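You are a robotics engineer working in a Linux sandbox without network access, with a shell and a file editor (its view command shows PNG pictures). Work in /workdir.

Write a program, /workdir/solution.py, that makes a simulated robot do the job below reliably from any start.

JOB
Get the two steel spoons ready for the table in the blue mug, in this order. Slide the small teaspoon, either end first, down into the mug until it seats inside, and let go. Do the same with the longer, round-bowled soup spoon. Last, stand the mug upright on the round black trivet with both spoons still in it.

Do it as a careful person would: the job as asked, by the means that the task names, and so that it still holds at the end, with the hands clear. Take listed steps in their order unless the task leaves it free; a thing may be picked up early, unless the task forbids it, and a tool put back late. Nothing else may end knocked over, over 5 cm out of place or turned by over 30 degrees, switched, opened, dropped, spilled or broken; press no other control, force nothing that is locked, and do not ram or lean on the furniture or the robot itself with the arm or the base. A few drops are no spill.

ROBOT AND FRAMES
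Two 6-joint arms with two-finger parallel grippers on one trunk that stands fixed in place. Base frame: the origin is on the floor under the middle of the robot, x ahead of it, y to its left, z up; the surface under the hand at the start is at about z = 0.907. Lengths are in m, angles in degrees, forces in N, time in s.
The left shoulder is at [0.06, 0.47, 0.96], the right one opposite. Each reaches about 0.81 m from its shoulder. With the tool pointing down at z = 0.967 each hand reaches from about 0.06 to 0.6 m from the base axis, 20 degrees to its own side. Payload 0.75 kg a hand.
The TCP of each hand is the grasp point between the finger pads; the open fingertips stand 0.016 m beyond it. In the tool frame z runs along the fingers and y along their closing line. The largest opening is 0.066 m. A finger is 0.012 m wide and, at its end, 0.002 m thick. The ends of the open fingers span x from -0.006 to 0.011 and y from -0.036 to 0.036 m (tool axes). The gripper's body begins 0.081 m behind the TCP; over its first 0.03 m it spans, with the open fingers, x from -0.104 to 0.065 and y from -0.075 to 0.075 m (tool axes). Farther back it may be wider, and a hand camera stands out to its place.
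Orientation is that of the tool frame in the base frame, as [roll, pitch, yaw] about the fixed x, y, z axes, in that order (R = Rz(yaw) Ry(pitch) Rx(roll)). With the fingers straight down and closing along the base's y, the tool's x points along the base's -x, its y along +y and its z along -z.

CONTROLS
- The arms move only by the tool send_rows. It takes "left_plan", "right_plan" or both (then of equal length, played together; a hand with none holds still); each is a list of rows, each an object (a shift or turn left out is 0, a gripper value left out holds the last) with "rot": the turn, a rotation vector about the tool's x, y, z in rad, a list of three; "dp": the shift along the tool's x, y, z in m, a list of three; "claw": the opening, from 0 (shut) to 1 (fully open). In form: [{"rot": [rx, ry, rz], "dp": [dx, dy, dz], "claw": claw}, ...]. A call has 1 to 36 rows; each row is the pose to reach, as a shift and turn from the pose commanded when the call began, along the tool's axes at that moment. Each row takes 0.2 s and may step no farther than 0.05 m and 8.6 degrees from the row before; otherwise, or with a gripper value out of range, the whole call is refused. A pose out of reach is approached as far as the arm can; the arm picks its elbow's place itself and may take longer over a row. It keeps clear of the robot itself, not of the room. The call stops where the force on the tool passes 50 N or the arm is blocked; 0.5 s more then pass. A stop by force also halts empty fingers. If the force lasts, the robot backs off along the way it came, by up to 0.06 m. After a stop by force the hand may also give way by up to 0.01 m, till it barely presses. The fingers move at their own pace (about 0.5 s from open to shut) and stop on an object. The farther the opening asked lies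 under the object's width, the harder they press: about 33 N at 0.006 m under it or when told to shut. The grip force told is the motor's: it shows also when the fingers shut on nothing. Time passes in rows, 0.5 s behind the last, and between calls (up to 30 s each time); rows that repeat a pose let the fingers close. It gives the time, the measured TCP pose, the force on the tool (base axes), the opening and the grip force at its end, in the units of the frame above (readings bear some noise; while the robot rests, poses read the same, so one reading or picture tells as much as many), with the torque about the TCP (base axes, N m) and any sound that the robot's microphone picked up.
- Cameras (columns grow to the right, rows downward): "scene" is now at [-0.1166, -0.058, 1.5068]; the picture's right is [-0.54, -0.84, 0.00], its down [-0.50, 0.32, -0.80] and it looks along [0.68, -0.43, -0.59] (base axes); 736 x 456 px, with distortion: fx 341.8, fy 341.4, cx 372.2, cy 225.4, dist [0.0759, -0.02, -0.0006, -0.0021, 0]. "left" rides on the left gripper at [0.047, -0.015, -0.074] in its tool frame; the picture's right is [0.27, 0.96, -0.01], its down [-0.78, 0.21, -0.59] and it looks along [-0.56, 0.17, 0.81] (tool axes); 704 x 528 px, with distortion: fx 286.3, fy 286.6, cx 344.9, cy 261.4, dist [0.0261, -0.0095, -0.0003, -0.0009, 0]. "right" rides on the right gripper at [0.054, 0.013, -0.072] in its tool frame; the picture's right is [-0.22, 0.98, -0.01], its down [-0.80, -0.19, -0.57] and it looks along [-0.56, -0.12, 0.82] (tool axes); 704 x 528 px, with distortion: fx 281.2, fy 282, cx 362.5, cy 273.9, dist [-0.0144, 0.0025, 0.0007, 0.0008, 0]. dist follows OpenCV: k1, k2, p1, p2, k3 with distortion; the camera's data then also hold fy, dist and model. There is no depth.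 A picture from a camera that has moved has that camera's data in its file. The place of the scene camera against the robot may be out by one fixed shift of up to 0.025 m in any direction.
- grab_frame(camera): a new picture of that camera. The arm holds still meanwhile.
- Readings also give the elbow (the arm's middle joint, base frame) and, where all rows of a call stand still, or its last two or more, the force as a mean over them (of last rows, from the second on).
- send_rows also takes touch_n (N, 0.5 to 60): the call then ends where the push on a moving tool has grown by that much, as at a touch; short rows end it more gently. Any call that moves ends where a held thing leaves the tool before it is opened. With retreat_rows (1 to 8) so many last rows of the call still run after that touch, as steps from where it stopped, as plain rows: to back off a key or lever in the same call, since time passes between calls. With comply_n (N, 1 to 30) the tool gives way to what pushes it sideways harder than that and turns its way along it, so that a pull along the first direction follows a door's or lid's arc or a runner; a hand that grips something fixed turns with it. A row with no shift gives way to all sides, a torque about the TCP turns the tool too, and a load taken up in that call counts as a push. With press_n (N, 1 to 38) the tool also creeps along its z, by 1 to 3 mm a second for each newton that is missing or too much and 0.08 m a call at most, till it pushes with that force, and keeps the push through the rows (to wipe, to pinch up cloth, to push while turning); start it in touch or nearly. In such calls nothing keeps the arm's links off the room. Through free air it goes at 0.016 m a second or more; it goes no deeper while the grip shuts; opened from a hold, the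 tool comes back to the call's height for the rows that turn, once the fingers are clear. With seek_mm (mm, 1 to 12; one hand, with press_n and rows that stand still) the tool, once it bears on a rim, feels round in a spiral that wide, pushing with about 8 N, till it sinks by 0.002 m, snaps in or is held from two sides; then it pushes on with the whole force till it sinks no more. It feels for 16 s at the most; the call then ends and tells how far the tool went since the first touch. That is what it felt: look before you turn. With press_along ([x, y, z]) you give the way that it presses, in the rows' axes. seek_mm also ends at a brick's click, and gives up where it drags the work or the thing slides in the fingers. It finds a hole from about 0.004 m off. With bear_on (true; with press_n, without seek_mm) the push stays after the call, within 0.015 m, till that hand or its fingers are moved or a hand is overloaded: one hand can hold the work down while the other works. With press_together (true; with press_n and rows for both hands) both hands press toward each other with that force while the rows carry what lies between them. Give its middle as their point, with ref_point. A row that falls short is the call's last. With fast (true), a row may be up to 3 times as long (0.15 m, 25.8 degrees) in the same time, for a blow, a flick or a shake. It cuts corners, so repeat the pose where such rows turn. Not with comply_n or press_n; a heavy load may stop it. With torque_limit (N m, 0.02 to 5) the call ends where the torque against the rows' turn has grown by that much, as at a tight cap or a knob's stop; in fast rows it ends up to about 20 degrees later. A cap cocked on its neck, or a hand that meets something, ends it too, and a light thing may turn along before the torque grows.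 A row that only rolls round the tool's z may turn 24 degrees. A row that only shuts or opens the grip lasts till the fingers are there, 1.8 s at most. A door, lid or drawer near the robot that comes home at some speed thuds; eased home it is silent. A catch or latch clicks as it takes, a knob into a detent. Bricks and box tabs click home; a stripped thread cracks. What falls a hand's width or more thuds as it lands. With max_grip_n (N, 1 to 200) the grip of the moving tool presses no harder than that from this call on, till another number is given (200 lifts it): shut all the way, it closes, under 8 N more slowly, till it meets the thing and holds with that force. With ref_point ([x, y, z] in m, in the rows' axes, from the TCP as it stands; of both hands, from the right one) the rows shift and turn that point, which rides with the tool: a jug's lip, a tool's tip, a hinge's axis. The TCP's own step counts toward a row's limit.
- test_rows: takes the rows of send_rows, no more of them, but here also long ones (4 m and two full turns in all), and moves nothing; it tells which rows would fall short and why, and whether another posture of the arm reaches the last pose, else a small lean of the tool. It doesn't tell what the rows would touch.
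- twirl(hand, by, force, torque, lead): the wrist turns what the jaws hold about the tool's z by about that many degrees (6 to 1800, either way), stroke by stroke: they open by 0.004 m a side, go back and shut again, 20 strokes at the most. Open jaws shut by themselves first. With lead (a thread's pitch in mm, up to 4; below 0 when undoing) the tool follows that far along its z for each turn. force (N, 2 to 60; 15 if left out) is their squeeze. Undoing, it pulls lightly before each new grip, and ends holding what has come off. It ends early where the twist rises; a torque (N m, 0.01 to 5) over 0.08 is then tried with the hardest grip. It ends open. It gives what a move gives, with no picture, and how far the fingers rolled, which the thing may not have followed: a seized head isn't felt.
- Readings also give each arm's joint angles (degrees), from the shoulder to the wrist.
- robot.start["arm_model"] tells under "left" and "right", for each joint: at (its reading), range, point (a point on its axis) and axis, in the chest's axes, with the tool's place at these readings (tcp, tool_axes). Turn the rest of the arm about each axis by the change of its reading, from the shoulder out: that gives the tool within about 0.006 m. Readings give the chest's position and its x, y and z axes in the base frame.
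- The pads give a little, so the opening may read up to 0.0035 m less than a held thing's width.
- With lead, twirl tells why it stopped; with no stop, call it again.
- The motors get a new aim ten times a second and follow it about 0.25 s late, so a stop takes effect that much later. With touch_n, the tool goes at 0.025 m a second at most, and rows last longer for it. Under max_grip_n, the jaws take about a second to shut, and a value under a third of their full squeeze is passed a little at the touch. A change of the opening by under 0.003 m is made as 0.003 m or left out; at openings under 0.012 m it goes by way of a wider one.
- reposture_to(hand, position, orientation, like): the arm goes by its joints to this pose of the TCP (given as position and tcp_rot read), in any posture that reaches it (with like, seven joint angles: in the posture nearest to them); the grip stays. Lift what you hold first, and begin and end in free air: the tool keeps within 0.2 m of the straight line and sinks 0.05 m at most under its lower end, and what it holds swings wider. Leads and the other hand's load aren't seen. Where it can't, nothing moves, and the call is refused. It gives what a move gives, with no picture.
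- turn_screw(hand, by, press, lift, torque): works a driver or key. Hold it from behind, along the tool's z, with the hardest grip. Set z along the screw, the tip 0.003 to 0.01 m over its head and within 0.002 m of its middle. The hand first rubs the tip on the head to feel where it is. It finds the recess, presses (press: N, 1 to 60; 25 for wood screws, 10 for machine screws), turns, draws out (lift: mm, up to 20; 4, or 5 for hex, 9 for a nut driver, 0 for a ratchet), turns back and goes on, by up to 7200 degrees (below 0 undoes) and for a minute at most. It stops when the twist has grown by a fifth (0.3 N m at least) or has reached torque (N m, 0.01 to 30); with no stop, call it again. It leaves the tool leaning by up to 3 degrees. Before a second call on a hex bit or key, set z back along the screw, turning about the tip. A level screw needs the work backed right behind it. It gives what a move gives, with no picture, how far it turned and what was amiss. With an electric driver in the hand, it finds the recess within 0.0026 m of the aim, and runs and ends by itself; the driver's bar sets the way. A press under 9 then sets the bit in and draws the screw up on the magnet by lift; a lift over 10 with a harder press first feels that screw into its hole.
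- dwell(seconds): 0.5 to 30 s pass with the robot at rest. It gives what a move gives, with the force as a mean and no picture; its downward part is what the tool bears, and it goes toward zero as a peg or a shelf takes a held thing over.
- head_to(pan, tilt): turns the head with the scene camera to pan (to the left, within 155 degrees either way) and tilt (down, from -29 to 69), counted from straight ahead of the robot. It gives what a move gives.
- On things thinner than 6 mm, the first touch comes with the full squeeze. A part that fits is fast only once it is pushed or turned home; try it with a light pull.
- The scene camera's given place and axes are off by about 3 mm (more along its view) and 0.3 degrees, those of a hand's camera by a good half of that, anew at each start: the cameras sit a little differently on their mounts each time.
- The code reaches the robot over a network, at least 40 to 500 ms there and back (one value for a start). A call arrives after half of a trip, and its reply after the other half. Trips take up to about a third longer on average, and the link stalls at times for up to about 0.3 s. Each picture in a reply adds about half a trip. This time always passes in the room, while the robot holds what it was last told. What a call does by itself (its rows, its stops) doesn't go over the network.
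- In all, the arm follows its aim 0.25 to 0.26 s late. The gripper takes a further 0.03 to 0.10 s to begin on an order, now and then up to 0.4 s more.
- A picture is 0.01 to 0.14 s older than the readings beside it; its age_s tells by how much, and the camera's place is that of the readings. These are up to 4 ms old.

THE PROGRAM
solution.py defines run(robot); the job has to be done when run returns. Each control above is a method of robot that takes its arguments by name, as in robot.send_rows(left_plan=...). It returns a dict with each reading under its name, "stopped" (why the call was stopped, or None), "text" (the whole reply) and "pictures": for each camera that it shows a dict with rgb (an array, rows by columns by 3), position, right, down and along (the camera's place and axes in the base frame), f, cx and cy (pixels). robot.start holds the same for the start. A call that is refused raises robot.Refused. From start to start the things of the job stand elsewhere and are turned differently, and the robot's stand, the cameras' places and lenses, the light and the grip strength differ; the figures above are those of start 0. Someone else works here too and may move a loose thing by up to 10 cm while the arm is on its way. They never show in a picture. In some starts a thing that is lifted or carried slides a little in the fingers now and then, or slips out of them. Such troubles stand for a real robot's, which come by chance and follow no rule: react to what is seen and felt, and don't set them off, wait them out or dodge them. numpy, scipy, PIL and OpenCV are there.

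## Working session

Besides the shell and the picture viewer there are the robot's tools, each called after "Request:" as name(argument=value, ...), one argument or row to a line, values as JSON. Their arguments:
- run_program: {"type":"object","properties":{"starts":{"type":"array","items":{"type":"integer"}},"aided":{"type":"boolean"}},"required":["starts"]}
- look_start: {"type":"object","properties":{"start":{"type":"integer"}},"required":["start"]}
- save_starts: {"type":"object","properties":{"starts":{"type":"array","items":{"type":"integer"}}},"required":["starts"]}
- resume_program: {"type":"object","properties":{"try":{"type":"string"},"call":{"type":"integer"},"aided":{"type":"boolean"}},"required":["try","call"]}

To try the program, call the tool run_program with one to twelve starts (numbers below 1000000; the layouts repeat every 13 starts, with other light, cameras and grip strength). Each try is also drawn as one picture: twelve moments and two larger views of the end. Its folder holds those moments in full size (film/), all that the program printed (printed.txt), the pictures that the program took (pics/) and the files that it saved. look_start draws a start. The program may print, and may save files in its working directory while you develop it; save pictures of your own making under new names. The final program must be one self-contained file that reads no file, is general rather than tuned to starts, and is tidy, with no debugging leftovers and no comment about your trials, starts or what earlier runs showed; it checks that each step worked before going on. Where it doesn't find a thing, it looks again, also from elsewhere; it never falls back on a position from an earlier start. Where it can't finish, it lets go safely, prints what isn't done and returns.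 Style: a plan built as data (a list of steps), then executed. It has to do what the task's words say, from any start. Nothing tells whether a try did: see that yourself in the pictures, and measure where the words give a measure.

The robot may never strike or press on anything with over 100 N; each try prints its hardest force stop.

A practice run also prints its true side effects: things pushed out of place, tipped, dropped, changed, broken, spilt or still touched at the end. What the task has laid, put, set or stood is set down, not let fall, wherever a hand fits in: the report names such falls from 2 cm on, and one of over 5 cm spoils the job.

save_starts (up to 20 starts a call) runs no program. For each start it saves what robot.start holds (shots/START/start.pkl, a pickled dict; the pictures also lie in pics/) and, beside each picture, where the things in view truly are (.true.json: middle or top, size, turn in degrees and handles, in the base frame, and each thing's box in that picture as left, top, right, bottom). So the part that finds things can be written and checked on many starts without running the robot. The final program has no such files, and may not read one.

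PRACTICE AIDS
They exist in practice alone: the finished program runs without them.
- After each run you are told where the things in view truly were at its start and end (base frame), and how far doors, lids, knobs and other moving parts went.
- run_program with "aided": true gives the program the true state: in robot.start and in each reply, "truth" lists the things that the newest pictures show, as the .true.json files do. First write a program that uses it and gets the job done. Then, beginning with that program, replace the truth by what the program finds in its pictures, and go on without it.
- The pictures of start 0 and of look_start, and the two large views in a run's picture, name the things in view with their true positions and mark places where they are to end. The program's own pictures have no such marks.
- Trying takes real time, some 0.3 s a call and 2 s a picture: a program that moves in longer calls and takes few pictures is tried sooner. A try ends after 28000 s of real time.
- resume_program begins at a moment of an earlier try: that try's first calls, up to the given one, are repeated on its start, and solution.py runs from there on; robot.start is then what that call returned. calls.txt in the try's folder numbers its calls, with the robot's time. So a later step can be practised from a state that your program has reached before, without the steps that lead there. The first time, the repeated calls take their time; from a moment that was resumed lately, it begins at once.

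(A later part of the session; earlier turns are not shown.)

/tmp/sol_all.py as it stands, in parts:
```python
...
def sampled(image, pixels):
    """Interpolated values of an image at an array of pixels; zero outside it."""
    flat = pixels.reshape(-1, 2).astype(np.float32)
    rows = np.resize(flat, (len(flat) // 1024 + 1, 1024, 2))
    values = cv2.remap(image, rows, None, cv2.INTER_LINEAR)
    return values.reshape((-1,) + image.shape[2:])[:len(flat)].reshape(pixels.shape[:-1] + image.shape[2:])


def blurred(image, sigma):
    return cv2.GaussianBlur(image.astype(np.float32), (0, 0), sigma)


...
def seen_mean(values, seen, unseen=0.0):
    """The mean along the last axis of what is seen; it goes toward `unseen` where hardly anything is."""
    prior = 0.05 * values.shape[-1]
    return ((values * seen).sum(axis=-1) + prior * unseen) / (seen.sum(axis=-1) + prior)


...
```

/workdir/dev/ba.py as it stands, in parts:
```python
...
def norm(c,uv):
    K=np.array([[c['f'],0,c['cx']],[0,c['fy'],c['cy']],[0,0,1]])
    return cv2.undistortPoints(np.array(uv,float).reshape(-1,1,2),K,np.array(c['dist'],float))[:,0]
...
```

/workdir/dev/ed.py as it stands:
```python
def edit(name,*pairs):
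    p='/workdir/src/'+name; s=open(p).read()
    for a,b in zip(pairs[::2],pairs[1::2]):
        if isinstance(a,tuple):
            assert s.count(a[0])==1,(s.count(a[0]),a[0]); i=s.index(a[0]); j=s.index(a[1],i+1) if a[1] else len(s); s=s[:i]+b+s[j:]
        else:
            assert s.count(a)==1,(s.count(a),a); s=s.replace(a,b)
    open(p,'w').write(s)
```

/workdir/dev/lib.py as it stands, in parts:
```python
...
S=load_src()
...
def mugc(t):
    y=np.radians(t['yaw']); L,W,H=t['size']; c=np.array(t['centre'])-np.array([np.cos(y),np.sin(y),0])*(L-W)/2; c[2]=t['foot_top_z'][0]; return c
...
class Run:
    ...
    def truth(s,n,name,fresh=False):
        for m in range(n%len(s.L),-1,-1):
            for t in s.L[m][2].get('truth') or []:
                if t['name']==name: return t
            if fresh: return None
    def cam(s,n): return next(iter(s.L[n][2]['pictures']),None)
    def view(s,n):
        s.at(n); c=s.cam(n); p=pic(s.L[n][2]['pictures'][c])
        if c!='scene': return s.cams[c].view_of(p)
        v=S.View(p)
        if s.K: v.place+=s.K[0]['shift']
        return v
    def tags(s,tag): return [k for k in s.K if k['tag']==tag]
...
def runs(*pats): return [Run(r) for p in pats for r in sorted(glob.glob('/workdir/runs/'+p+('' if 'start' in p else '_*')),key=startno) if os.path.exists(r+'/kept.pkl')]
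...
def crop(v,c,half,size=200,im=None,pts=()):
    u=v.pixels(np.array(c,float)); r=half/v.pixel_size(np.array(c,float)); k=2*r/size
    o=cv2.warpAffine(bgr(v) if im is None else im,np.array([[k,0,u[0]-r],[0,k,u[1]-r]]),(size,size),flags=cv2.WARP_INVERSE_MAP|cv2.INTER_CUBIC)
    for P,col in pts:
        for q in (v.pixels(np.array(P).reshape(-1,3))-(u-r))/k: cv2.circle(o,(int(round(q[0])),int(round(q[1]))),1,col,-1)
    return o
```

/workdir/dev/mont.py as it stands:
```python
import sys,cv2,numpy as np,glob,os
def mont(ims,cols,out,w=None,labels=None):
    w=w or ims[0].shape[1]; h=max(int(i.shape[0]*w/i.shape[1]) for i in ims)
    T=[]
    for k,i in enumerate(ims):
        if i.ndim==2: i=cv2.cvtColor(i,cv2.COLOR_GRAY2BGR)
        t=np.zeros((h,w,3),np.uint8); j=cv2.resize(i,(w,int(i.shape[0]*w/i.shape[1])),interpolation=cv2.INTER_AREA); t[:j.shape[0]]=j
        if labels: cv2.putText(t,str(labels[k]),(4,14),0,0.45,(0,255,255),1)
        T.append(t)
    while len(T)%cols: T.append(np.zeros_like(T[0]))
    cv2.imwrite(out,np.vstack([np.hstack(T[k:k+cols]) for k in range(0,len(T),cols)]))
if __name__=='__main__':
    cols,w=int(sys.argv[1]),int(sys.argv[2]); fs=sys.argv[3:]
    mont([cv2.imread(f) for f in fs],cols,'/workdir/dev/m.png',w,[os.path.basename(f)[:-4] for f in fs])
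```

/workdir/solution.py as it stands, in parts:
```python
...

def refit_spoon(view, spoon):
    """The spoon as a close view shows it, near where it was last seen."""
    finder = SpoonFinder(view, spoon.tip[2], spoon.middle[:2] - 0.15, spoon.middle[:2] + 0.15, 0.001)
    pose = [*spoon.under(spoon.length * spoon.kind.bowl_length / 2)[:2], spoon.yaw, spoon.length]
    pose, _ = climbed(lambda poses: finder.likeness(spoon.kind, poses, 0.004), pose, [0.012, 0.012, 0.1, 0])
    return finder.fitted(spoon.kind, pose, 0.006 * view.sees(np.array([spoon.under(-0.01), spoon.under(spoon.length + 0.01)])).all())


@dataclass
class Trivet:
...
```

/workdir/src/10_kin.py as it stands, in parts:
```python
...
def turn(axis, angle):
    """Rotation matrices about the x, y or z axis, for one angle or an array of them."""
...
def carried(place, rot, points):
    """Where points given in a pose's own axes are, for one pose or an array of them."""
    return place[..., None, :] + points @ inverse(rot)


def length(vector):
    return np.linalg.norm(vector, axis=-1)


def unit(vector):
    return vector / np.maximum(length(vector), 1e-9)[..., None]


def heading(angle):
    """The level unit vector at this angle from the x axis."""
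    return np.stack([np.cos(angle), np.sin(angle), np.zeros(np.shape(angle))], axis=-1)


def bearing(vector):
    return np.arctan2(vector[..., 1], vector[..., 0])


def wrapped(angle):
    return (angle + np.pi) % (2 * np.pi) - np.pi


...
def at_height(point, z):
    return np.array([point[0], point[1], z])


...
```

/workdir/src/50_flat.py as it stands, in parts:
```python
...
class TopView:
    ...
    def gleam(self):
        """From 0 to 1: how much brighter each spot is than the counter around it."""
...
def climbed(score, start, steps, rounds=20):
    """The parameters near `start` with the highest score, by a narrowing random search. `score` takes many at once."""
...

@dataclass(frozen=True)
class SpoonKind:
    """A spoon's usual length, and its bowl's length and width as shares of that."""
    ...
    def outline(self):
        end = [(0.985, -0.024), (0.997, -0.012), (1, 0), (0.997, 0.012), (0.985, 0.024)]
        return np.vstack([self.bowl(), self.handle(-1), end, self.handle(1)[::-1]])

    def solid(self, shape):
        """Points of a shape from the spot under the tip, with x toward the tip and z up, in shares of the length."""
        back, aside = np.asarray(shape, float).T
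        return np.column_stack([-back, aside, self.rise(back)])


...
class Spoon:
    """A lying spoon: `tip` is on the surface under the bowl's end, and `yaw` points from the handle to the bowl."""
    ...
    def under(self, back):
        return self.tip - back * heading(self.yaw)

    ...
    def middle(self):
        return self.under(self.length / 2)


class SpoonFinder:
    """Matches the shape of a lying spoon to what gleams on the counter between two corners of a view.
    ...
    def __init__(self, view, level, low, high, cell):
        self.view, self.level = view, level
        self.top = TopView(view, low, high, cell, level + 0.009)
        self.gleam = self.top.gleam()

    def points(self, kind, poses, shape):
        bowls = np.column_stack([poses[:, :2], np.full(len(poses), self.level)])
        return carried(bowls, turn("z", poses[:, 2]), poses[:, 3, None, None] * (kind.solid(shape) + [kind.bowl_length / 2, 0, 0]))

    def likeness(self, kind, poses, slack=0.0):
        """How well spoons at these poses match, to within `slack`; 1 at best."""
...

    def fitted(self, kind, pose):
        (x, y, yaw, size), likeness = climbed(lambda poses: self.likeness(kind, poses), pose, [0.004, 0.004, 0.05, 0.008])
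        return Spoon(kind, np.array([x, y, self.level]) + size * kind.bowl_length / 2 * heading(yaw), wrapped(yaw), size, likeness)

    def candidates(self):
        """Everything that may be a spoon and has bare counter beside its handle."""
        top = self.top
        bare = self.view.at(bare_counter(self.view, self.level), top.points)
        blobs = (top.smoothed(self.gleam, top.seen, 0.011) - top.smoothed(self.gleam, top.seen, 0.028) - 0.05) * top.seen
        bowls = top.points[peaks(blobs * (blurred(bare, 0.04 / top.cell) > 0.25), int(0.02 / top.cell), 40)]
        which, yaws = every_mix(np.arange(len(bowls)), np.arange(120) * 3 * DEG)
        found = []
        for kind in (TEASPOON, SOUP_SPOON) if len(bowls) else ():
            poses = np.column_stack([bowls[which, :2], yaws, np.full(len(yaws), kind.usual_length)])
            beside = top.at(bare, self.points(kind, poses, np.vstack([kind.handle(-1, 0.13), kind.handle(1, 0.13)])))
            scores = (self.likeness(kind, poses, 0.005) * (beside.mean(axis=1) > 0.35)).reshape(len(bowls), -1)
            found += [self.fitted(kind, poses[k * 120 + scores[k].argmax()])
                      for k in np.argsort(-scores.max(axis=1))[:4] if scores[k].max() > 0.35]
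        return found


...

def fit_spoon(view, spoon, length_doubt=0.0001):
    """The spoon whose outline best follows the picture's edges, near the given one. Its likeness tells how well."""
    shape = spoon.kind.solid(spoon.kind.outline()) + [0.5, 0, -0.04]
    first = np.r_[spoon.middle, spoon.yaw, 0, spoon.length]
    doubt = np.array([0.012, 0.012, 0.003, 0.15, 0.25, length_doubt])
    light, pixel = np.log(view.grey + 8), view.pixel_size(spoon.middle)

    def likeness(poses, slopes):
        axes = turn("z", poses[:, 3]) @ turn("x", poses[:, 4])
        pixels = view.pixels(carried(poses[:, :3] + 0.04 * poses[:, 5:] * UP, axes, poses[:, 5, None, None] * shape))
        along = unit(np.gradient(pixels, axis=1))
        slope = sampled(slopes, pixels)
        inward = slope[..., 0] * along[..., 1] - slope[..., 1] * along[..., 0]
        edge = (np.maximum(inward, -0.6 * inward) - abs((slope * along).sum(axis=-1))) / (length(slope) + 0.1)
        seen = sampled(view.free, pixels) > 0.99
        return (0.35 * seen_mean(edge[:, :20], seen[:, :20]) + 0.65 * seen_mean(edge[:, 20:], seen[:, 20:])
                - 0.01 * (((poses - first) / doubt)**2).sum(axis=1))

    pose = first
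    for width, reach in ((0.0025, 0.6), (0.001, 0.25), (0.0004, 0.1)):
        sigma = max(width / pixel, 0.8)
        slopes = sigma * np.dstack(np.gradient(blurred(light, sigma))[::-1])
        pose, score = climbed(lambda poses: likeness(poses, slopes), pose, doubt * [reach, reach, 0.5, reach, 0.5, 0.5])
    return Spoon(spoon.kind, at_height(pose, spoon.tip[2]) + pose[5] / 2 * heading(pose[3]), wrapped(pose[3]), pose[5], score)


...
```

```bash
cd /workdir/dev; python3 - <<'E'
from ed import edit
edit('50_flat.py',
'''    def fitted(self, kind, pose):
        (x, y, yaw, size), likeness = climbed(lambda poses: self.likeness(kind, poses), pose, [0.004, 0.004, 0.05, 0.008])
''','''    def fitted(self, kind, pose, length_doubt=0.008):
        (x, y, yaw, size), likeness = climbed(lambda poses: self.likeness(kind, poses), pose, [0.004, 0.004, 0.05, length_doubt])
''',
'''def fit_spoon(view''','''def refit_spoon(view, spoon):
    """The spoon as a view from close by shows it, near where it was known to lie."""
    finder = SpoonFinder(view, spoon.tip[2], spoon.middle[:2] - 0.15, spoon.middle[:2] + 0.15, 0.001)
    pose = np.r_[spoon.under(spoon.length * spoon.kind.bowl_length / 2)[:2], spoon.yaw, spoon.length]
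    pose, _ = climbed(lambda poses: finder.likeness(spoon.kind, poses, 0.004), pose, [0.012, 0.012, 0.1, 0])
    return finder.fitted(spoon.kind, pose, 0)


def fit_spoon(view''')
E
cat > t_fit.py <<'E'
from lib import *
import time
rng=np.random.default_rng(1); rows=[]; neg=[]; ims=[]; lab=[]
for R in runs('012'):
    for n,(nm,kw,r,w,rd) in enumerate(R.L):
        if nm=='grab_frame' and 'seen_again' in w and rd[R.cam(n)+'_grip_width']>0.05:
            v=R.view(n); kind=min((S.TEASPOON,S.SOUP_SPOON),key=lambda k:np.linalg.norm(v.place-R.truth(n,k.name)['centre'])); t=R.truth(n,kind.name)
            y=np.radians(t['yaw']); L=t['size'][0]; z=R.K[0]['scene'].level; c=S.at_height(t['centre'],z); out=[]
            for k in range(3):
                y1=y+(k>0)*rng.normal()*0.06; c1=c+(k>0)*np.r_[rng.normal(size=2)*0.007,0]; t0=time.time()
                s=S.refit_spoon(v,S.Spoon(kind,c1+L/2*S.heading(y1),y1,L)); out.append([*((s.under(0.8*L)-c+0.3*L*S.heading(y))@S.turn('z',y))[:2]*1000,np.degrees(S.wrapped(s.yaw-y)),s.likeness])
            out=np.array(out); rows.append(out)
            if np.ptp(out[:,:3],axis=0).max()>3 or out[:,3].min()<0.4:
                print(R.name[9:],n,kind.name[:3],t['tilt'],out.round(2).tolist())
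                ims.append(crop(v,t['centre'],0.65*L,300,pts=[(S.carried(s.tip,S.turn('z',s.yaw),L*kind.solid(kind.outline())),(0,0,255))])); lab.append(f'{R.name[9:]} {n} {s.likeness:.2f}')
            neg.append(S.refit_spoon(v,S.Spoon(kind,c+L/2*S.heading(y)+0.055*S.heading(y+1.57),y,L)).likeness)
rows=np.array(rows); print(len(rows),np.median(rows[:,0],axis=0),rows[:,0].std(0),np.sort(neg)[-26:],time.time()-t0)
mont(ims[:18],6,'m.png',300,lab)
E
time python3 t_fit.py
```

```text
2 119 tea 0 [[-3.23, -3.76, 1.23, 0.56], [0.06, -1.13, -1.22, 0.54], [-3.01, -3.68, 1.24, 0.55]]
2 220 sou 0 [[-0.2, -0.15, -0.36, 0.39], [-0.37, -0.2, -0.37, 0.4], [-0.98, -0.6, -0.35, 0.4]]
3 184 sou 0 [[-6.97, -2.31, -0.66, 0.52], [-5.54, -2.79, -0.28, 0.52], [0.06, -4.34, 0.95, 0.54]]
4 152 sou 0 [[-0.99, 2.66, 0.66, 0.62], [5.81, 2.48, 0.45, 0.57], [-0.75, 2.48, 0.79, 0.62]]
5 90 tea 18 [[-0.25, 2.77, -1.17, 0.35], [-0.18, 2.76, -1.54, 0.35], [-0.69, 2.85, -1.15, 0.33]]
5 101 tea 18 [[-1.93, 3.31, 1.19, 0.42], [-2.43, 3.23, 1.35, 0.42], [0.1, 2.73, -1.2, 0.39]]
6 126 sou 0 [[-1.57, 7.22, -1.06, 0.68], [-1.5, 6.95, -0.68, 0.69], [-5.49, 7.17, -0.72, 0.66]]
7 79 tea 18 [[-2.67, 0.6, -1.78, 0.58], [-14.53, 0.74, -0.92, 0.49], [-2.87, 0.95, -2.36, 0.58]]
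8 231 sou 0 [[7.14, 4.38, -0.2, 0.57], [8.17, 4.49, -0.28, 0.57], [3.61, 4.51, -0.38, 0.56]]
11 113 tea 0 [[3.89, -0.1, 1.17, 0.58], [7.86, 2.8, -1.16, 0.6], [7.41, 2.71, -1.13, 0.6]]
12 176 tea 60 [[-0.0, 0.0, 0.0, 0.3], [7.81, -6.2, 0.92, 0.3], [-9.3, -9.65, 6.44, 0.3]]
12 179 sou 0 [[12.72, -4.03, 6.53, 0.19], [18.02, 5.42, -1.29, 0.21], [17.96, 5.4, -1.27, 0.21]]
12 187 tea 60 [[-0.0, 0.0, 0.0, 0.3], [9.04, -6.78, -2.64, 0.3], [-5.7, -3.71, 4.51, 0.3]]
12 193 sou 0 [[8.08, 2.56, 0.78, 0.37], [17.67, 5.05, -0.43, 0.35], [8.37, 2.3, 0.85, 0.37]]
12 215 tea 60 [[-0.0, 0.0, 0.0, 0.3], [-13.84, -3.14, 1.37, 0.3], [2.44, 11.51, 3.02, 0.3]]
12 218 sou 0 [[18.12, 4.78, -0.47, 0.36], [18.15, 4.61, -0.39, 0.37], [16.33, 3.86, -0.32, 0.36]]
65 [-0.972  1.464 -0.305  0.613] [4.73  4.156 1.2   0.157] [0.272 0.3   0.3   0.3   0.3   0.31  0.314 0.328 0.329 0.329 0.33  0.33  0.333 0.338 0.338 0.339 0.339 0.339 0.339 0.34  0.34  0.34  0.349 0.361 0.585 0.779] 0.2921569347381592
real	0m37.022s
user	0m36.319s
sys	0m0.372s
```

View /workdir/dev/m.png

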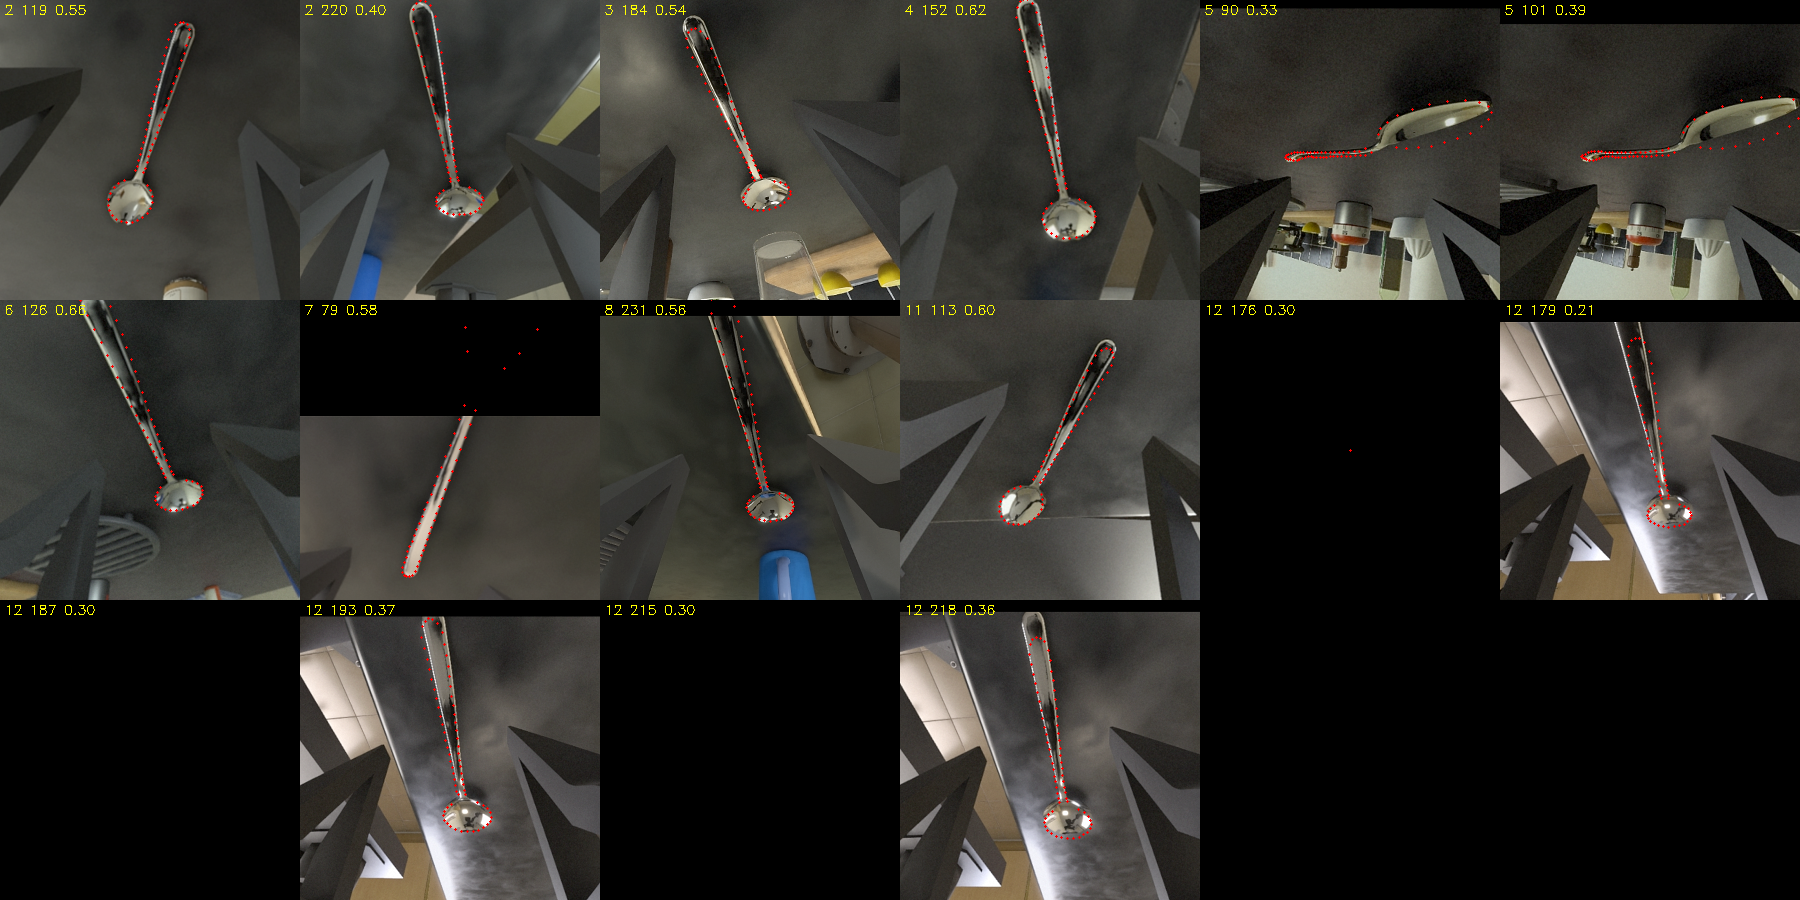

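```bash
cd /workdir/dev; python3 - <<'E'
from ed import edit
edit('50_flat.py',
('def refit_spoon(view','@dataclass\nclass Trivet'),'''def refit_spoon(view, spoon):
    """The spoon as a view from close by shows it, near where it was known to lie."""
    kind = spoon.kind
    finder = SpoonFinder(view, spoon.tip[2], spoon.middle[:2] - 0.15, spoon.middle[:2] + 0.15, 0.001)
    known = np.r_[spoon.under(spoon.length * kind.bowl_length / 2)[:2], spoon.yaw, spoon.length]

    def score(poses, slack=0.0):
        return ((finder.likeness(kind, poses, slack) + (0 if slack else 2 * finder.sharpness(kind, poses))) / 2
                - 0.01 * (((poses - known) / [0.012, 0.012, 0.1, 1])**2).sum(axis=1))

    rough, _ = climbed(lambda poses: score(poses, 0.004), known, [0.012, 0.012, 0.1, 0])
    fits = [climbed(score, pose, [0.003, 0.003, 0.03, 0]) for pose in (known, rough, rough + [0, 0, 0.04, 0], rough - [0, 0, 0.04, 0])]
    return finder.spoon(kind, *max(fits, key=lambda fit: fit[1]))


''',
('    def fitted(self','    def candidates'),'''    def sharpness(self, kind, poses):
        """How well the outlines of spoons at these poses follow the picture's edges; 1 at best."""
        pixels = self.view.pixels(self.points(kind, poses, kind.outline()))
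        along, slope = unit(np.gradient(pixels, axis=1)), sampled(self.slopes, pixels)
        inward = slope[..., 0] * along[..., 1] - slope[..., 1] * along[..., 0]
        edge = (np.maximum(inward, -0.3 * inward) - abs((slope * along).sum(axis=-1))) / (length(slope) + 0.04)
        return seen_mean(edge, sampled(self.view.free, pixels) > 0.99)

    def spoon(self, kind, pose, likeness):
        x, y, yaw, size = pose
        return Spoon(kind, np.array([x, y, self.level]) + size * kind.bowl_length / 2 * heading(yaw), wrapped(yaw), size, likeness)

    def fitted(self, kind, pose):
        return self.spoon(kind, *climbed(lambda poses: self.likeness(kind, poses), pose, [0.004, 0.004, 0.05, 0.008]))

''',
'''        self.gleam = self.top.gleam()
''','''        self.gleam = self.top.gleam()
        self.slopes = np.dstack(np.gradient(blurred(np.log(view.grey + 8), 1.5))[::-1])
''')
E
sed -i 's/key=lambda k:np.linalg.norm(v.place-R.truth(n,k.name)\[.centre.\]))/key=lambda k:np.linalg.norm(v.place-R.truth(n,k.name)["centre"])+(R.truth(n,k.name)["tilt"]>40))/; s/out\[:,3\].min()<0.4/out[:,3].min()<0.5/' t_fit.py; time python3 t_fit.py
```

```text
0 115 sou 0 [[-3.34, -0.86, 1.33, 0.49], [-2.96, -0.94, 1.43, 0.47], [-2.87, -0.75, 1.88, 0.47]]
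1 114 tea 0 [[-5.79, 10.65, -1.31, 0.5], [-5.8, 10.69, -1.43, 0.49], [-5.78, 10.65, -1.49, 0.49]]
1 163 sou 0 [[4.18, -3.95, 0.3, 0.48], [4.14, -3.91, 0.26, 0.48], [4.11, -3.92, 0.32, 0.47]]
1 167 sou 0 [[2.56, -2.64, 0.9, 0.46], [2.56, -2.74, 0.95, 0.45], [2.55, -2.69, 0.97, 0.45]]
2 119 tea 0 [[-0.87, -1.04, -1.26, 0.48], [-1.87, -1.26, -0.67, 0.47], [-1.87, -1.32, -0.67, 0.47]]
2 144 tea 0 [[-2.57, -0.8, -1.23, 0.5], [-3.07, -0.6, -1.3, 0.49], [-3.09, -0.64, -1.26, 0.5]]
2 168 tea 18 [[-3.06, -0.99, -2.16, 0.5], [-3.39, -1.15, -0.86, 0.5], [-3.39, -1.14, -0.96, 0.51]]
2 170 tea 18 [[-2.17, -0.84, -1.83, 0.51], [-2.24, -0.87, -1.92, 0.48], [-2.05, -0.83, -1.85, 0.48]]
2 218 sou 0 [[-0.1, -3.07, 0.47, 0.46], [-0.16, -3.21, 0.62, 0.45], [-0.2, -3.1, 0.53, 0.46]]
2 220 sou 0 [[-0.95, -2.86, 0.54, 0.42], [-0.9, -2.91, 0.59, 0.41], [-0.13, -2.99, 0.69, 0.41]]
2 246 sou 2 [[-0.5, -1.31, -0.45, 0.41], [-2.11, -1.23, -0.43, 0.4], [-0.5, -1.34, -0.43, 0.41]]
3 180 sou 0 [[-5.36, -4.59, 0.96, 0.5], [-5.34, -4.63, 1.02, 0.47], [-5.36, -4.58, 0.92, 0.48]]
3 184 sou 0 [[-0.2, -4.17, 0.82, 0.43], [-5.29, -4.22, 0.77, 0.41], [-0.16, -4.08, 0.72, 0.41]]
4 152 sou 0 [[1.13, 4.52, 0.39, 0.49], [1.29, 4.49, 0.39, 0.49], [0.84, 2.3, 0.68, 0.49]]
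4 154 sou 0 [[2.32, 5.18, -0.09, 0.47], [2.59, 3.04, 0.73, 0.46], [2.19, 5.09, 0.06, 0.45]]
5 68 tea 0 [[0.21, 2.81, 1.63, 0.42], [-0.41, 3.31, 0.78, 0.39], [-0.37, 3.17, 0.86, 0.41]]
5 88 tea 18 [[-3.69, 2.31, 2.3, 0.39], [-3.89, 2.47, 1.24, 0.39], [-3.94, 2.26, 1.52, 0.39]]
5 90 tea 18 [[3.35, 6.13, -1.36, 0.35], [3.37, 6.17, -1.35, 0.36], [5.11, 5.36, -1.42, 0.34]]
5 98 tea 18 [[0.73, 0.8, 2.27, 0.39], [0.84, 0.69, 2.32, 0.36], [-4.3, 1.89, 1.83, 0.39]]
5 101 tea 18 [[1.41, 2.03, 1.37, 0.35], [1.42, 1.95, 1.39, 0.34], [1.46, 2.01, 1.4, 0.35]]
5 123 sou 0 [[4.06, -0.74, 1.21, 0.47], [4.14, -0.73, 1.24, 0.48], [4.22, -0.66, 1.11, 0.47]]
5 125 sou 0 [[3.14, -0.68, 0.85, 0.5], [3.08, -0.76, 0.94, 0.5], [3.05, -0.74, 0.92, 0.49]]
6 69 tea 18 [[-4.04, 7.73, 0.16, 0.41], [-4.86, 8.19, -0.58, 0.42], [-4.93, 7.98, -0.4, 0.41]]
6 76 tea 18 [[-7.85, 4.07, -0.96, 0.46], [-7.92, 4.13, -1.03, 0.46], [-7.89, 4.08, -0.98, 0.46]]
6 79 tea 18 [[-7.38, 3.39, -1.12, 0.49], [-7.35, 3.43, -1.14, 0.46], [-7.34, 3.48, -1.21, 0.47]]
7 66 tea 18 [[-1.11, -0.37, 0.02, 0.38], [-1.1, -0.6, 0.2, 0.37], [-1.15, -0.52, 0.16, 0.37]]
7 79 tea 18 [[-2.57, 0.3, -1.59, 0.5], [-2.53, 0.3, -1.51, 0.48], [-2.63, 0.31, -1.55, 0.5]]
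7 120 sou 0 [[2.25, 1.49, -0.24, 0.51], [2.33, 1.42, -0.03, 0.51], [2.34, 1.4, -0.07, 0.49]]
7 122 sou 0 [[1.92, 1.24, 0.58, 0.47], [1.66, 0.24, 1.11, 0.46], [2.1, 1.25, 0.26, 0.43]]
8 142 tea 13 [[-0.76, -11.2, 1.92, 0.52], [-0.73, -11.16, 1.84, 0.52], [-0.77, -11.15, 1.86, 0.5]]
8 229 sou 0 [[4.92, 4.39, -0.17, 0.51], [3.07, 4.45, -0.02, 0.49], [5.1, 4.34, -0.1, 0.49]]
11 113 tea 0 [[6.68, 2.8, -1.34, 0.5], [6.26, 2.81, -1.27, 0.49], [7.31, 2.79, -1.23, 0.49]]
11 164 sou 0 [[5.04, 2.98, -1.23, 0.47], [4.65, 3.05, -1.25, 0.45], [4.99, 3.06, -1.26, 0.46]]
12 123 tea 18 [[-0.76, 2.96, -1.81, 0.48], [0.37, 2.88, -1.63, 0.47], [-0.76, 2.95, -1.83, 0.47]]
12 176 sou 0 [[9.57, 3.0, 1.41, 0.33], [9.89, 2.99, 1.38, 0.32], [9.86, 2.98, 1.39, 0.31]]
12 179 sou 0 [[12.22, 5.06, -0.23, 0.27], [-13.4, 4.36, 0.98, 0.35], [4.1, 4.96, 0.14, 0.29]]
12 187 sou 0 [[5.78, 2.66, 0.9, 0.41], [5.8, 2.67, 0.88, 0.37], [5.82, 2.59, 0.92, 0.4]]
12 193 sou 0 [[7.45, 2.68, 0.48, 0.35], [-14.41, 5.16, -1.33, 0.34], [7.46, 2.66, 0.29, 0.36]]
12 215 sou 0 [[5.61, 5.7, -0.18, 0.37], [5.59, 5.68, -0.24, 0.36], [5.54, 5.61, -0.19, 0.37]]
12 218 sou 0 [[4.39, 2.57, 0.58, 0.38], [4.39, 2.53, 0.6, 0.39], [4.44, 2.57, 0.62, 0.38]]
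65 [-0.495  2.242  0.015  0.498] [4.212 4.303 1.085 0.075] [0.09  0.095 0.102 0.104 0.108 0.109 0.111 0.112 0.113 0.114 0.114 0.114 0.116 0.116 0.116 0.121 0.121 0.122 0.133 0.137 0.147 0.177 0.198 0.213 0.215 0.294] 0.585139274597168
real	1m17.269s
user	1m16.883s
sys	0m0.231s
```

View /workdir/dev/m.png

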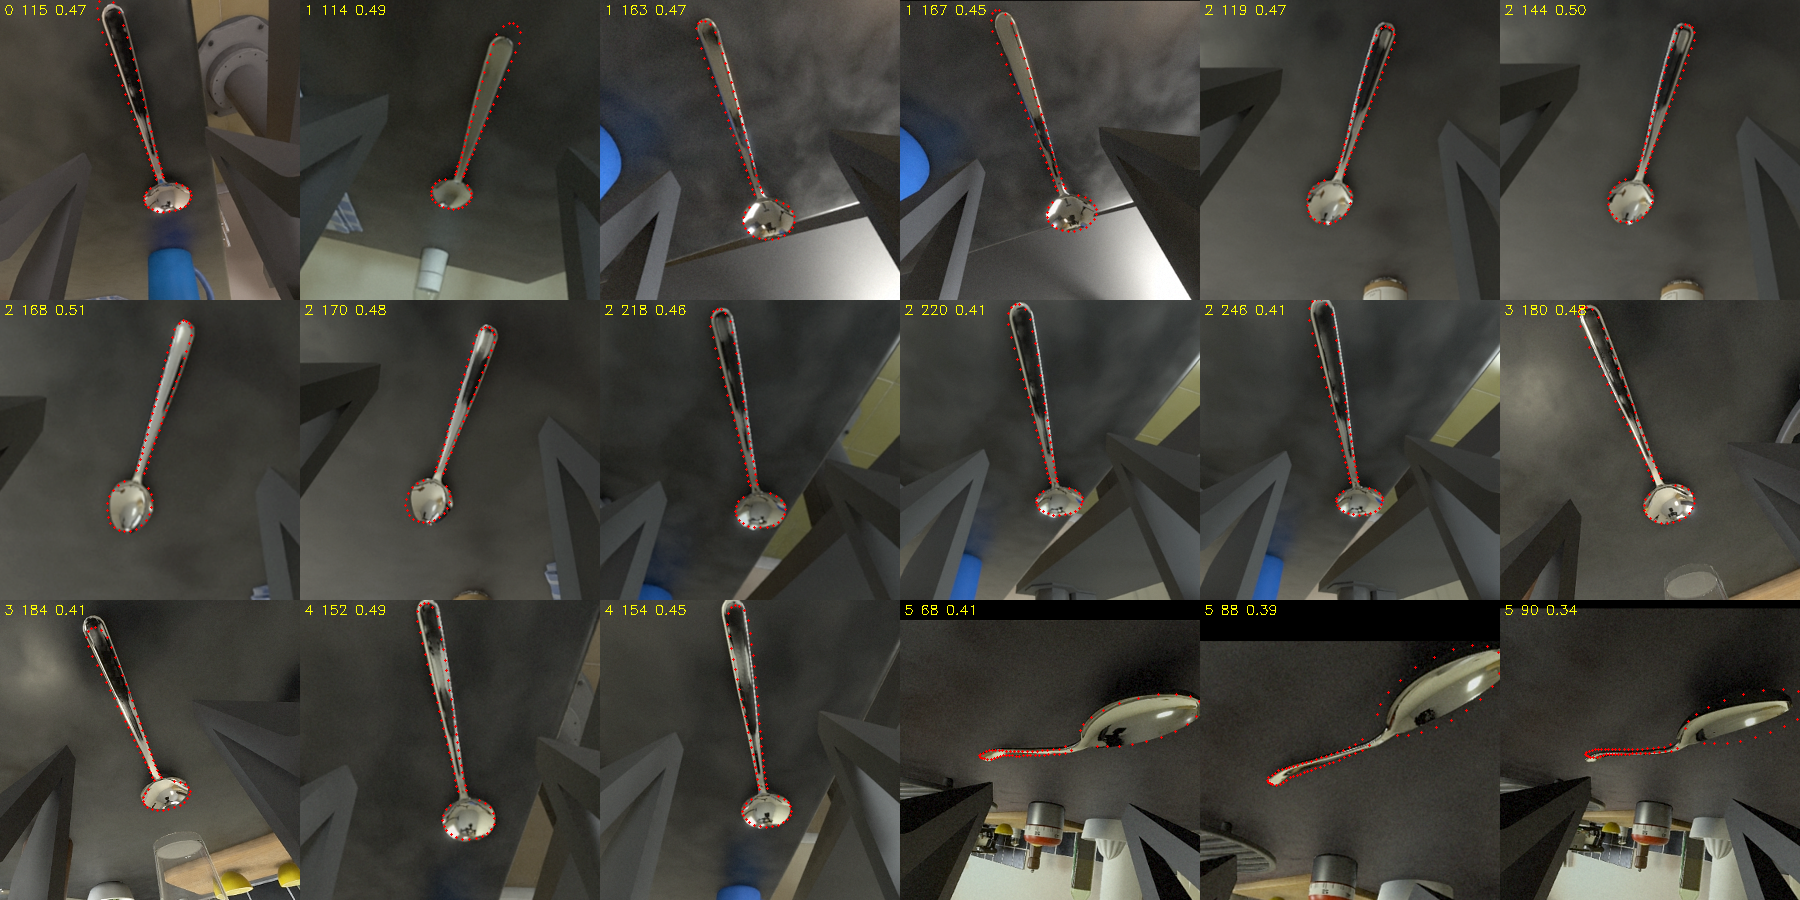

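```bash
cd /workdir/dev; python3 ev.py 011 012 | cut -c1-150; cat > t_lean.py <<'E'
from lib import *
ims=[];lab=[]
for R in runs(*sys.argv[1:]):
    for k in R.tags('observe'):
        sc=k['scene']; n=k['n']
        if not sc.standing: continue
        tm=R.truth(n,'mug'); c=mugc(tm); line=f'{R.name[4:]} {n}'
        for kind,lean in sc.standing.items():
            t=R.truth(n,kind.name); d=np.array(t['centre'])-c
            line+=f" | {kind.name[:3]} lean {np.degrees(lean):.0f} true {np.degrees(S.wrapped(np.radians(t['yaw']+180))):.0f} ctr {np.degrees(S.bearing(d)):.0f} r{np.linalg.norm(d[:2])*1000:.0f} tilt{t['tilt']} top{(t['foot_top_z'][1]-tm['foot_top_z'][1])*1000:.0f}"
        print(line)
E
python3 t_lean.py 011 012
```

```text
011_start4
    83-84 settle/slide: teaspoon moved [ 55. -43.  25.] yaw 136>141 tilt 69>70
    96-97 put_in/insert: teaspoon LEFT [ -6.  -2. -11.] yaw 140>130 tilt 69>60
    125-126 attempt/rest: soup spoon LEFT [ -63.  -48. -747.] yaw 43>-99 tilt 28>86
    126-127 attempt/observe: soup spoon moved [ -7.   4. -42.] yaw -99>80 tilt 86>137
    127-128 attempt/observe: soup spoon moved [  -1.  -14. -108.] yaw 80>91 tilt 137>88
    128-129 attempt/observe: soup spoon moved [  12.   22. -282.] yaw 91>-105 tilt 88>42
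    129-130 attempt/observe: soup spoon moved [ 53. -19. -70.] yaw -105>-91 tilt 42>17
011_start7
    86-87 rest/travel: teaspoon moved [-107.  454.  140.] yaw 159>135 tilt 75>30
    87-88 attempt/rest: teaspoon LEFT [  104.   -67. -1231.] yaw 135>-32 tilt 30>176
    120-121 settle/slide: soup spoon moved [-5. 76. 16.] yaw -99>-96 tilt 68>70
    132-133 put_in/insert: soup spoon LEFT [  0.   1. -11.] yaw -99>-100 tilt 69>68
    177-178 rest/travel: mug moved [ -63. -207.  -41.] yaw 39>-47 tilt 0>89
    177-178 rest/travel: soup spoon moved [-109. -244.  -89.] yaw -103>44 tilt 60>174
011_start10
    84-85 rest/travel: teaspoon moved [-12. 297. 141.] yaw -172>-45 tilt 79>8
    85-86 attempt/rest: teaspoon LEFT [ -673.    14. -1236.] yaw -45>-9 tilt 8>15
    86-87 attempt/observe: teaspoon moved [-13. -70.  -2.] yaw -9>10 tilt 15>12
    122-123 settle/slide: soup spoon moved [-13.  81.  24.] yaw -90>-83 tilt 71>74
    137-138 put_in/insert: soup spoon LEFT [  3. -12. -29.] yaw -87>-91 tilt 73>55
    177-178 move_mug/slide: mug moved [-10.  -8.   0.] yaw -164>-173 tilt 0>0
012_start0
    88 carry_spoon: teaspoon slid [ 5. -0.  3.] 
    103-104 put_in/insert: teaspoon LEFT [  0.   2. -11.] yaw -108>-108 tilt 70>57
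    127 put_in/pick_up: stopped in row 1 (right hand): the force on the tool passed its limit 
012_start1
    130 carry_spoon: teaspoon slid [-5. 18.  8.] 
    131 carry_spoon: teaspoon slid [ 10. -14.   4.] 
    184 carry_spoon: soup spoon slid [-0.  2.  6.] 
    202-203 put_in/insert: soup spoon LEFT [ -4.  27. -31.] yaw -154>-113 tilt 76>57
012_start2
    132-133 settle/slide: teaspoon LEFT [ -3.   5. -26.] yaw -27>-26 tilt 4>0
    133 settle/slide: stopped in row 3 (left hand): the held thing left the tool; the comman
    158-159 settle/slide: teaspoon LEFT [-14.   8. -26.] yaw -25>-25 tilt 3>18
    159 settle/slide: stopped in row 3 (left hand): the held thing left the tool; the comman
    208-209 put_in/insert: teaspoon LEFT [ -8.   0. -10.] yaw -166>-168 tilt 72>57
    234 settle/slide: stopped in row 5 (right hand): the held thing left the tool; the comma
    287-288 put_in/insert: soup spoon LEFT [  6.  14. -27.] yaw -93>-95 tilt 75>56
    314-315 stand_on_trivet/move_mug: trivet moved [ 87. -92.   0.] yaw -87>-89 tilt 0>0
012_start3
    66-67 settle/slide: mug moved [50. -1.  0.] yaw 50>50 tilt 0>0
    142 carry_spoon: teaspoon slid [11. -2.  1.] 
    143 carry_spoon: teaspoon slid [-4. 10. -0.] 
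    200 carry_spoon: soup spoon slid [ 5. -6.  3.] 
    222-223 put_in/insert: soup spoon LEFT [  1.   6. -18.] yaw -170>-155 tilt 78>69
    259-260 settle/slide: mug moved [-12.   4.   0.] yaw 43>56 tilt 0>0
012_start4
    142-143 put_in/insert: teaspoon LEFT [-3. -4. -9.] yaw 177>163 tilt 83>60
    170 carry_spoon: soup spoon slid [ 2.  7. -1.] 
    177-178 insert/slide: teaspoon moved [ 4. 16.  3.] yaw 160>179 tilt 60>66
    186-187 put_in/insert: soup spoon LEFT [-10.   8. -13.] yaw -113>-107 tilt 74>60
012_start5
    114-115 settle/slide: teaspoon moved [-8.  8. -2.] yaw 82>91 tilt 47>18
    142 carry_spoon: soup spoon slid [6. 0. 3.] 
    166-167 put_in/insert: soup spoon LEFT [  6.   9. -18.] yaw -107>-107 tilt 70>53
012_start6
    67-68 settle/slide: teaspoon moved [-6. 70.  0.] yaw -142>-140 tilt 0>18
    96 carry_spoon: teaspoon slid [ 7.  2. -5.] 
    111-112 put_in/insert: teaspoon LEFT [  6.   3. -20.] yaw -135>-136 tilt 102>64
    142 carry_spoon: soup spoon slid [-3.  8.  1.] 
    150-151 insert/slide: teaspoon moved [-8.  7. -1.] yaw -136>-120 tilt 64>62
    167-168 put_in/insert: soup spoon LEFT [-16.  17. -15.] yaw -96>-81 tilt 77>54
012_start7
    64-65 pick_up/travel: teaspoon moved [  6. -84.   0.] yaw 145>142 tilt 0>18
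    144-145 insert/slide: teaspoon moved [9. 7. 3.] yaw 152>147 tilt 62>67
    158-159 put_in/insert: soup spoon LEFT [-3. -1. -9.] yaw 175>170 tilt 68>66
012_start8
    102-103 put_in/lay_down: teaspoon LEFT [10. -3. -4.] yaw 71>65 tilt 89>0
    130-131 carry_spoon/travel: teaspoon LEFT [  87. -180.  -44.] yaw 65>110 tilt 87>13
    131 carry_spoon/travel: stopped in row 15 (left hand): the held thing left the tool; the comma
    192 carry_spoon: teaspoon slid [  7. -10.  -4.] 
    193 carry_spoon: teaspoon slid [-8.  5. -4.] 
    216-217 put_in/insert: teaspoon LEFT [-11.  -4.  -7.] yaw 176>166 tilt 70>59
    242-243 settle/slide: soup spoon moved [ 0. -9. 49.] yaw 61>60 tilt 88>85
    243-244 settle/slide: soup spoon moved [ 0.  2. 21.] yaw 60>61 tilt 85>86
    244-245 rest/travel: soup spoon moved [ -68. -114.  286.] yaw 61>51 tilt 86>80
    245-246 attempt/rest: soup spoon moved [ -385.  -216. -1266.] yaw 51>8 tilt 80>13
    261-262 stand_on_trivet/move_mug: mug moved [12.  4.  1.] yaw -110>-101 tilt 0>4
    267-268 stand_on_trivet/move_mug: trivet moved [  8. -11.   0.] yaw -79>-80 tilt 0>0
012_start11
    83 bring_mug_near: mug slid [ 2. -2.  7.] 
    98-99 bring_mug_near/move_mug: mug LEFT [  3. -10. -13.] yaw 132>132 tilt 8>0
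    152-153 put_in/insert: teaspoon LEFT [ 18.  -6. -13.] yaw 167>164 tilt 83>68
    201-202 put_in/insert: soup spoon LEFT [  4.   4. -21.] yaw -171>-168 tilt 69>57
012_start12
    139 carry_spoon: teaspoon slid [-4.  8.  3.] 
    140 carry_spoon: teaspoon slid [ 7. -3.  3.] 
    167-168 settle/slide: teaspoon moved [-12.  -2.   0.] yaw -166>-169 tilt 60>60
    167-168 settle/slide: mug moved [-12.  -1.   0.] yaw 110>108 tilt 0>0
    255 stand_on_trivet: mug slid [-3.  0.  8.] 
start4 103 | tea lean -40 true -50 ctr -40 r5 tilt60 top24
start4 129 | tea lean -40 true -50 ctr -40 r5 tilt60 top24
start4 132 | tea lean -40 true -50 ctr -40 r5 tilt60 top24
start4 135 | tea lean -40 true -50 ctr -40 r5 tilt60 top24
start4 178 | tea lean -40 true -56 ctr -56 r4 tilt60 top24
start7 139 | sou lean 80 true 80 ctr 79 r27 tilt68 top67
start10 144 | sou lean 90 true 89 ctr 92 r22 tilt55 top61
start10 183 | sou lean 90 true 81 ctr 86 r23 tilt55 top60
start0 111 | tea lean 70 true 72 ctr 92 r9 tilt57 top31
start0 154 | tea lean 70 true 72 ctr 90 r10 tilt57 top31 | sou lean 70 true -101 ctr -106 r247 tilt4 top-72
start0 194 | tea lean 70 true 70 ctr 93 r10 tilt57 top31 | sou lean 70 true -101 ctr 170 r254 tilt4 top-89
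start1 161 | tea lean -20 true -19 ctr -12 r10 tilt58 top33
start1 209 | tea lean -20 true -7 ctr 46 r16 tilt63 top38 | sou lean 30 true 67 ctr 68 r22 tilt57 top65
start1 252 | tea lean -20 true -26 ctr 12 r12 tilt60 top35 | sou lean 30 true 58 ctr 55 r23 tilt57 top64
start2 216 | tea lean 0 true 12 ctr 25 r9 tilt57 top34
start2 242 | tea lean 0 true 12 ctr 25 r9 tilt57 top34
start2 295 | tea lean 0 true -13 ctr 37 r16 tilt60 top37 | sou lean 80 true 85 ctr 90 r24 tilt56 top66
start2 343 | tea lean 0 true -19 ctr 28 r15 tilt60 top37 | sou lean 80 true 83 ctr 87 r24 tilt56 top66
start3 178 | tea lean -80 true -93 ctr -116 r5 tilt60 top25
start3 230 | tea lean -80 true -114 ctr -178 r12 tilt63 top29 | sou lean 10 true 20 ctr -3 r27 tilt69 top69
start3 268 | tea lean -80 true -98 ctr -166 r12 tilt65 top31 | sou lean 10 true 40 ctr 19 r24 tilt69 top68
start4 150 | tea lean -10 true -20 ctr -29 r4 tilt60 top24
start4 196 | tea lean -10 true -16 ctr 43 r10 tilt63 top28 | sou lean 70 true 74 ctr 78 r17 tilt60 top55
start4 234 | tea lean -10 true -22 ctr 39 r10 tilt63 top27 | sou lean 70 true 74 ctr 78 r17 tilt59 top54
start5 175 | sou lean 70 true 73 ctr 75 r27 tilt53 top69
start5 213 | sou lean 70 true 72 ctr 74 r26 tilt53 top68
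start6 119 | tea lean 20 true 44 ctr 38 r19 tilt64 top43
start6 176 | tea lean 20 true 51 ctr 77 r20 tilt68 top44 | sou lean 80 true 99 ctr 105 r25 tilt54 top64
start6 212 | tea lean 30 true 55 ctr 83 r19 tilt68 top43 | sou lean 90 true 108 ctr 112 r25 tilt54 top64
start7 118 | tea lean -30 true -28 ctr 13 r8 tilt62 top27
start7 167 | tea lean -30 true -36 ctr 24 r16 tilt66 top31 | sou lean 0 true -10 ctr -35 r20 tilt66 top66
start7 217 | tea lean -20 true -22 ctr 31 r15 tilt67 top31 | sou lean 10 true -2 ctr -27 r19 tilt65 top64
start8 224 | tea lean -10 true -14 ctr -16 r7 tilt59 top27
start8 227 | tea lean -10 true -14 ctr -16 r7 tilt59 top27
start8 249 | tea lean -10 true -14 ctr -16 r7 tilt59 top27
start8 252 | tea lean -10 true -14 ctr -16 r7 tilt59 top27
start8 291 | tea lean -10 true 2 ctr -25 r7 tilt59 top28
start11 160 | tea lean -20 true -16 ctr -1 r24 tilt68 top48
start11 210 | tea lean -20 true -21 ctr 1 r27 tilt72 top52 | sou lean 10 true 12 ctr 13 r28 tilt57 top71
start11 249 | tea lean -20 true -22 ctr -0 r25 tilt71 top51 | sou lean 10 true 11 ctr 12 r25 tilt55 top67
start12 174 | tea lean 10 true 11 ctr 1 r5 tilt60 top25
start12 185 | tea lean 10 true 11 ctr 1 r5 tilt60 top25
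start12 213 | tea lean 10 true 11 ctr 1 r5 tilt60 top25
start12 236 | tea lean 10 true 11 ctr 1 r5 tilt60 top25
start12 279 | tea lean 10 true 9 ctr 47 r7 tilt60 top25
```

```bash
cd /workdir/dev; cat > t_st.py <<'E'
from lib import *
ims=[];lab=[]
for R in runs('012'):
    seen=set()
    for k in R.tags('observe'):
        sc=k['scene']; n=k['n']
        if not sc.standing or len(sc.standing) in seen or R.name[9:] in '058': continue
        seen.add(len(sc.standing))
        for m in (n-2,n-1,n):
            ims.append(crop(R.view(m),sc.mug.mouth+0.01*S.UP,0.085,200)); lab.append(f'{R.name[9:]} {m} {R.cam(m)[0]}')
mont(ims[:45],9,'m.png',200,lab)
E
python3 t_st.py
```

```text
(no output)
```

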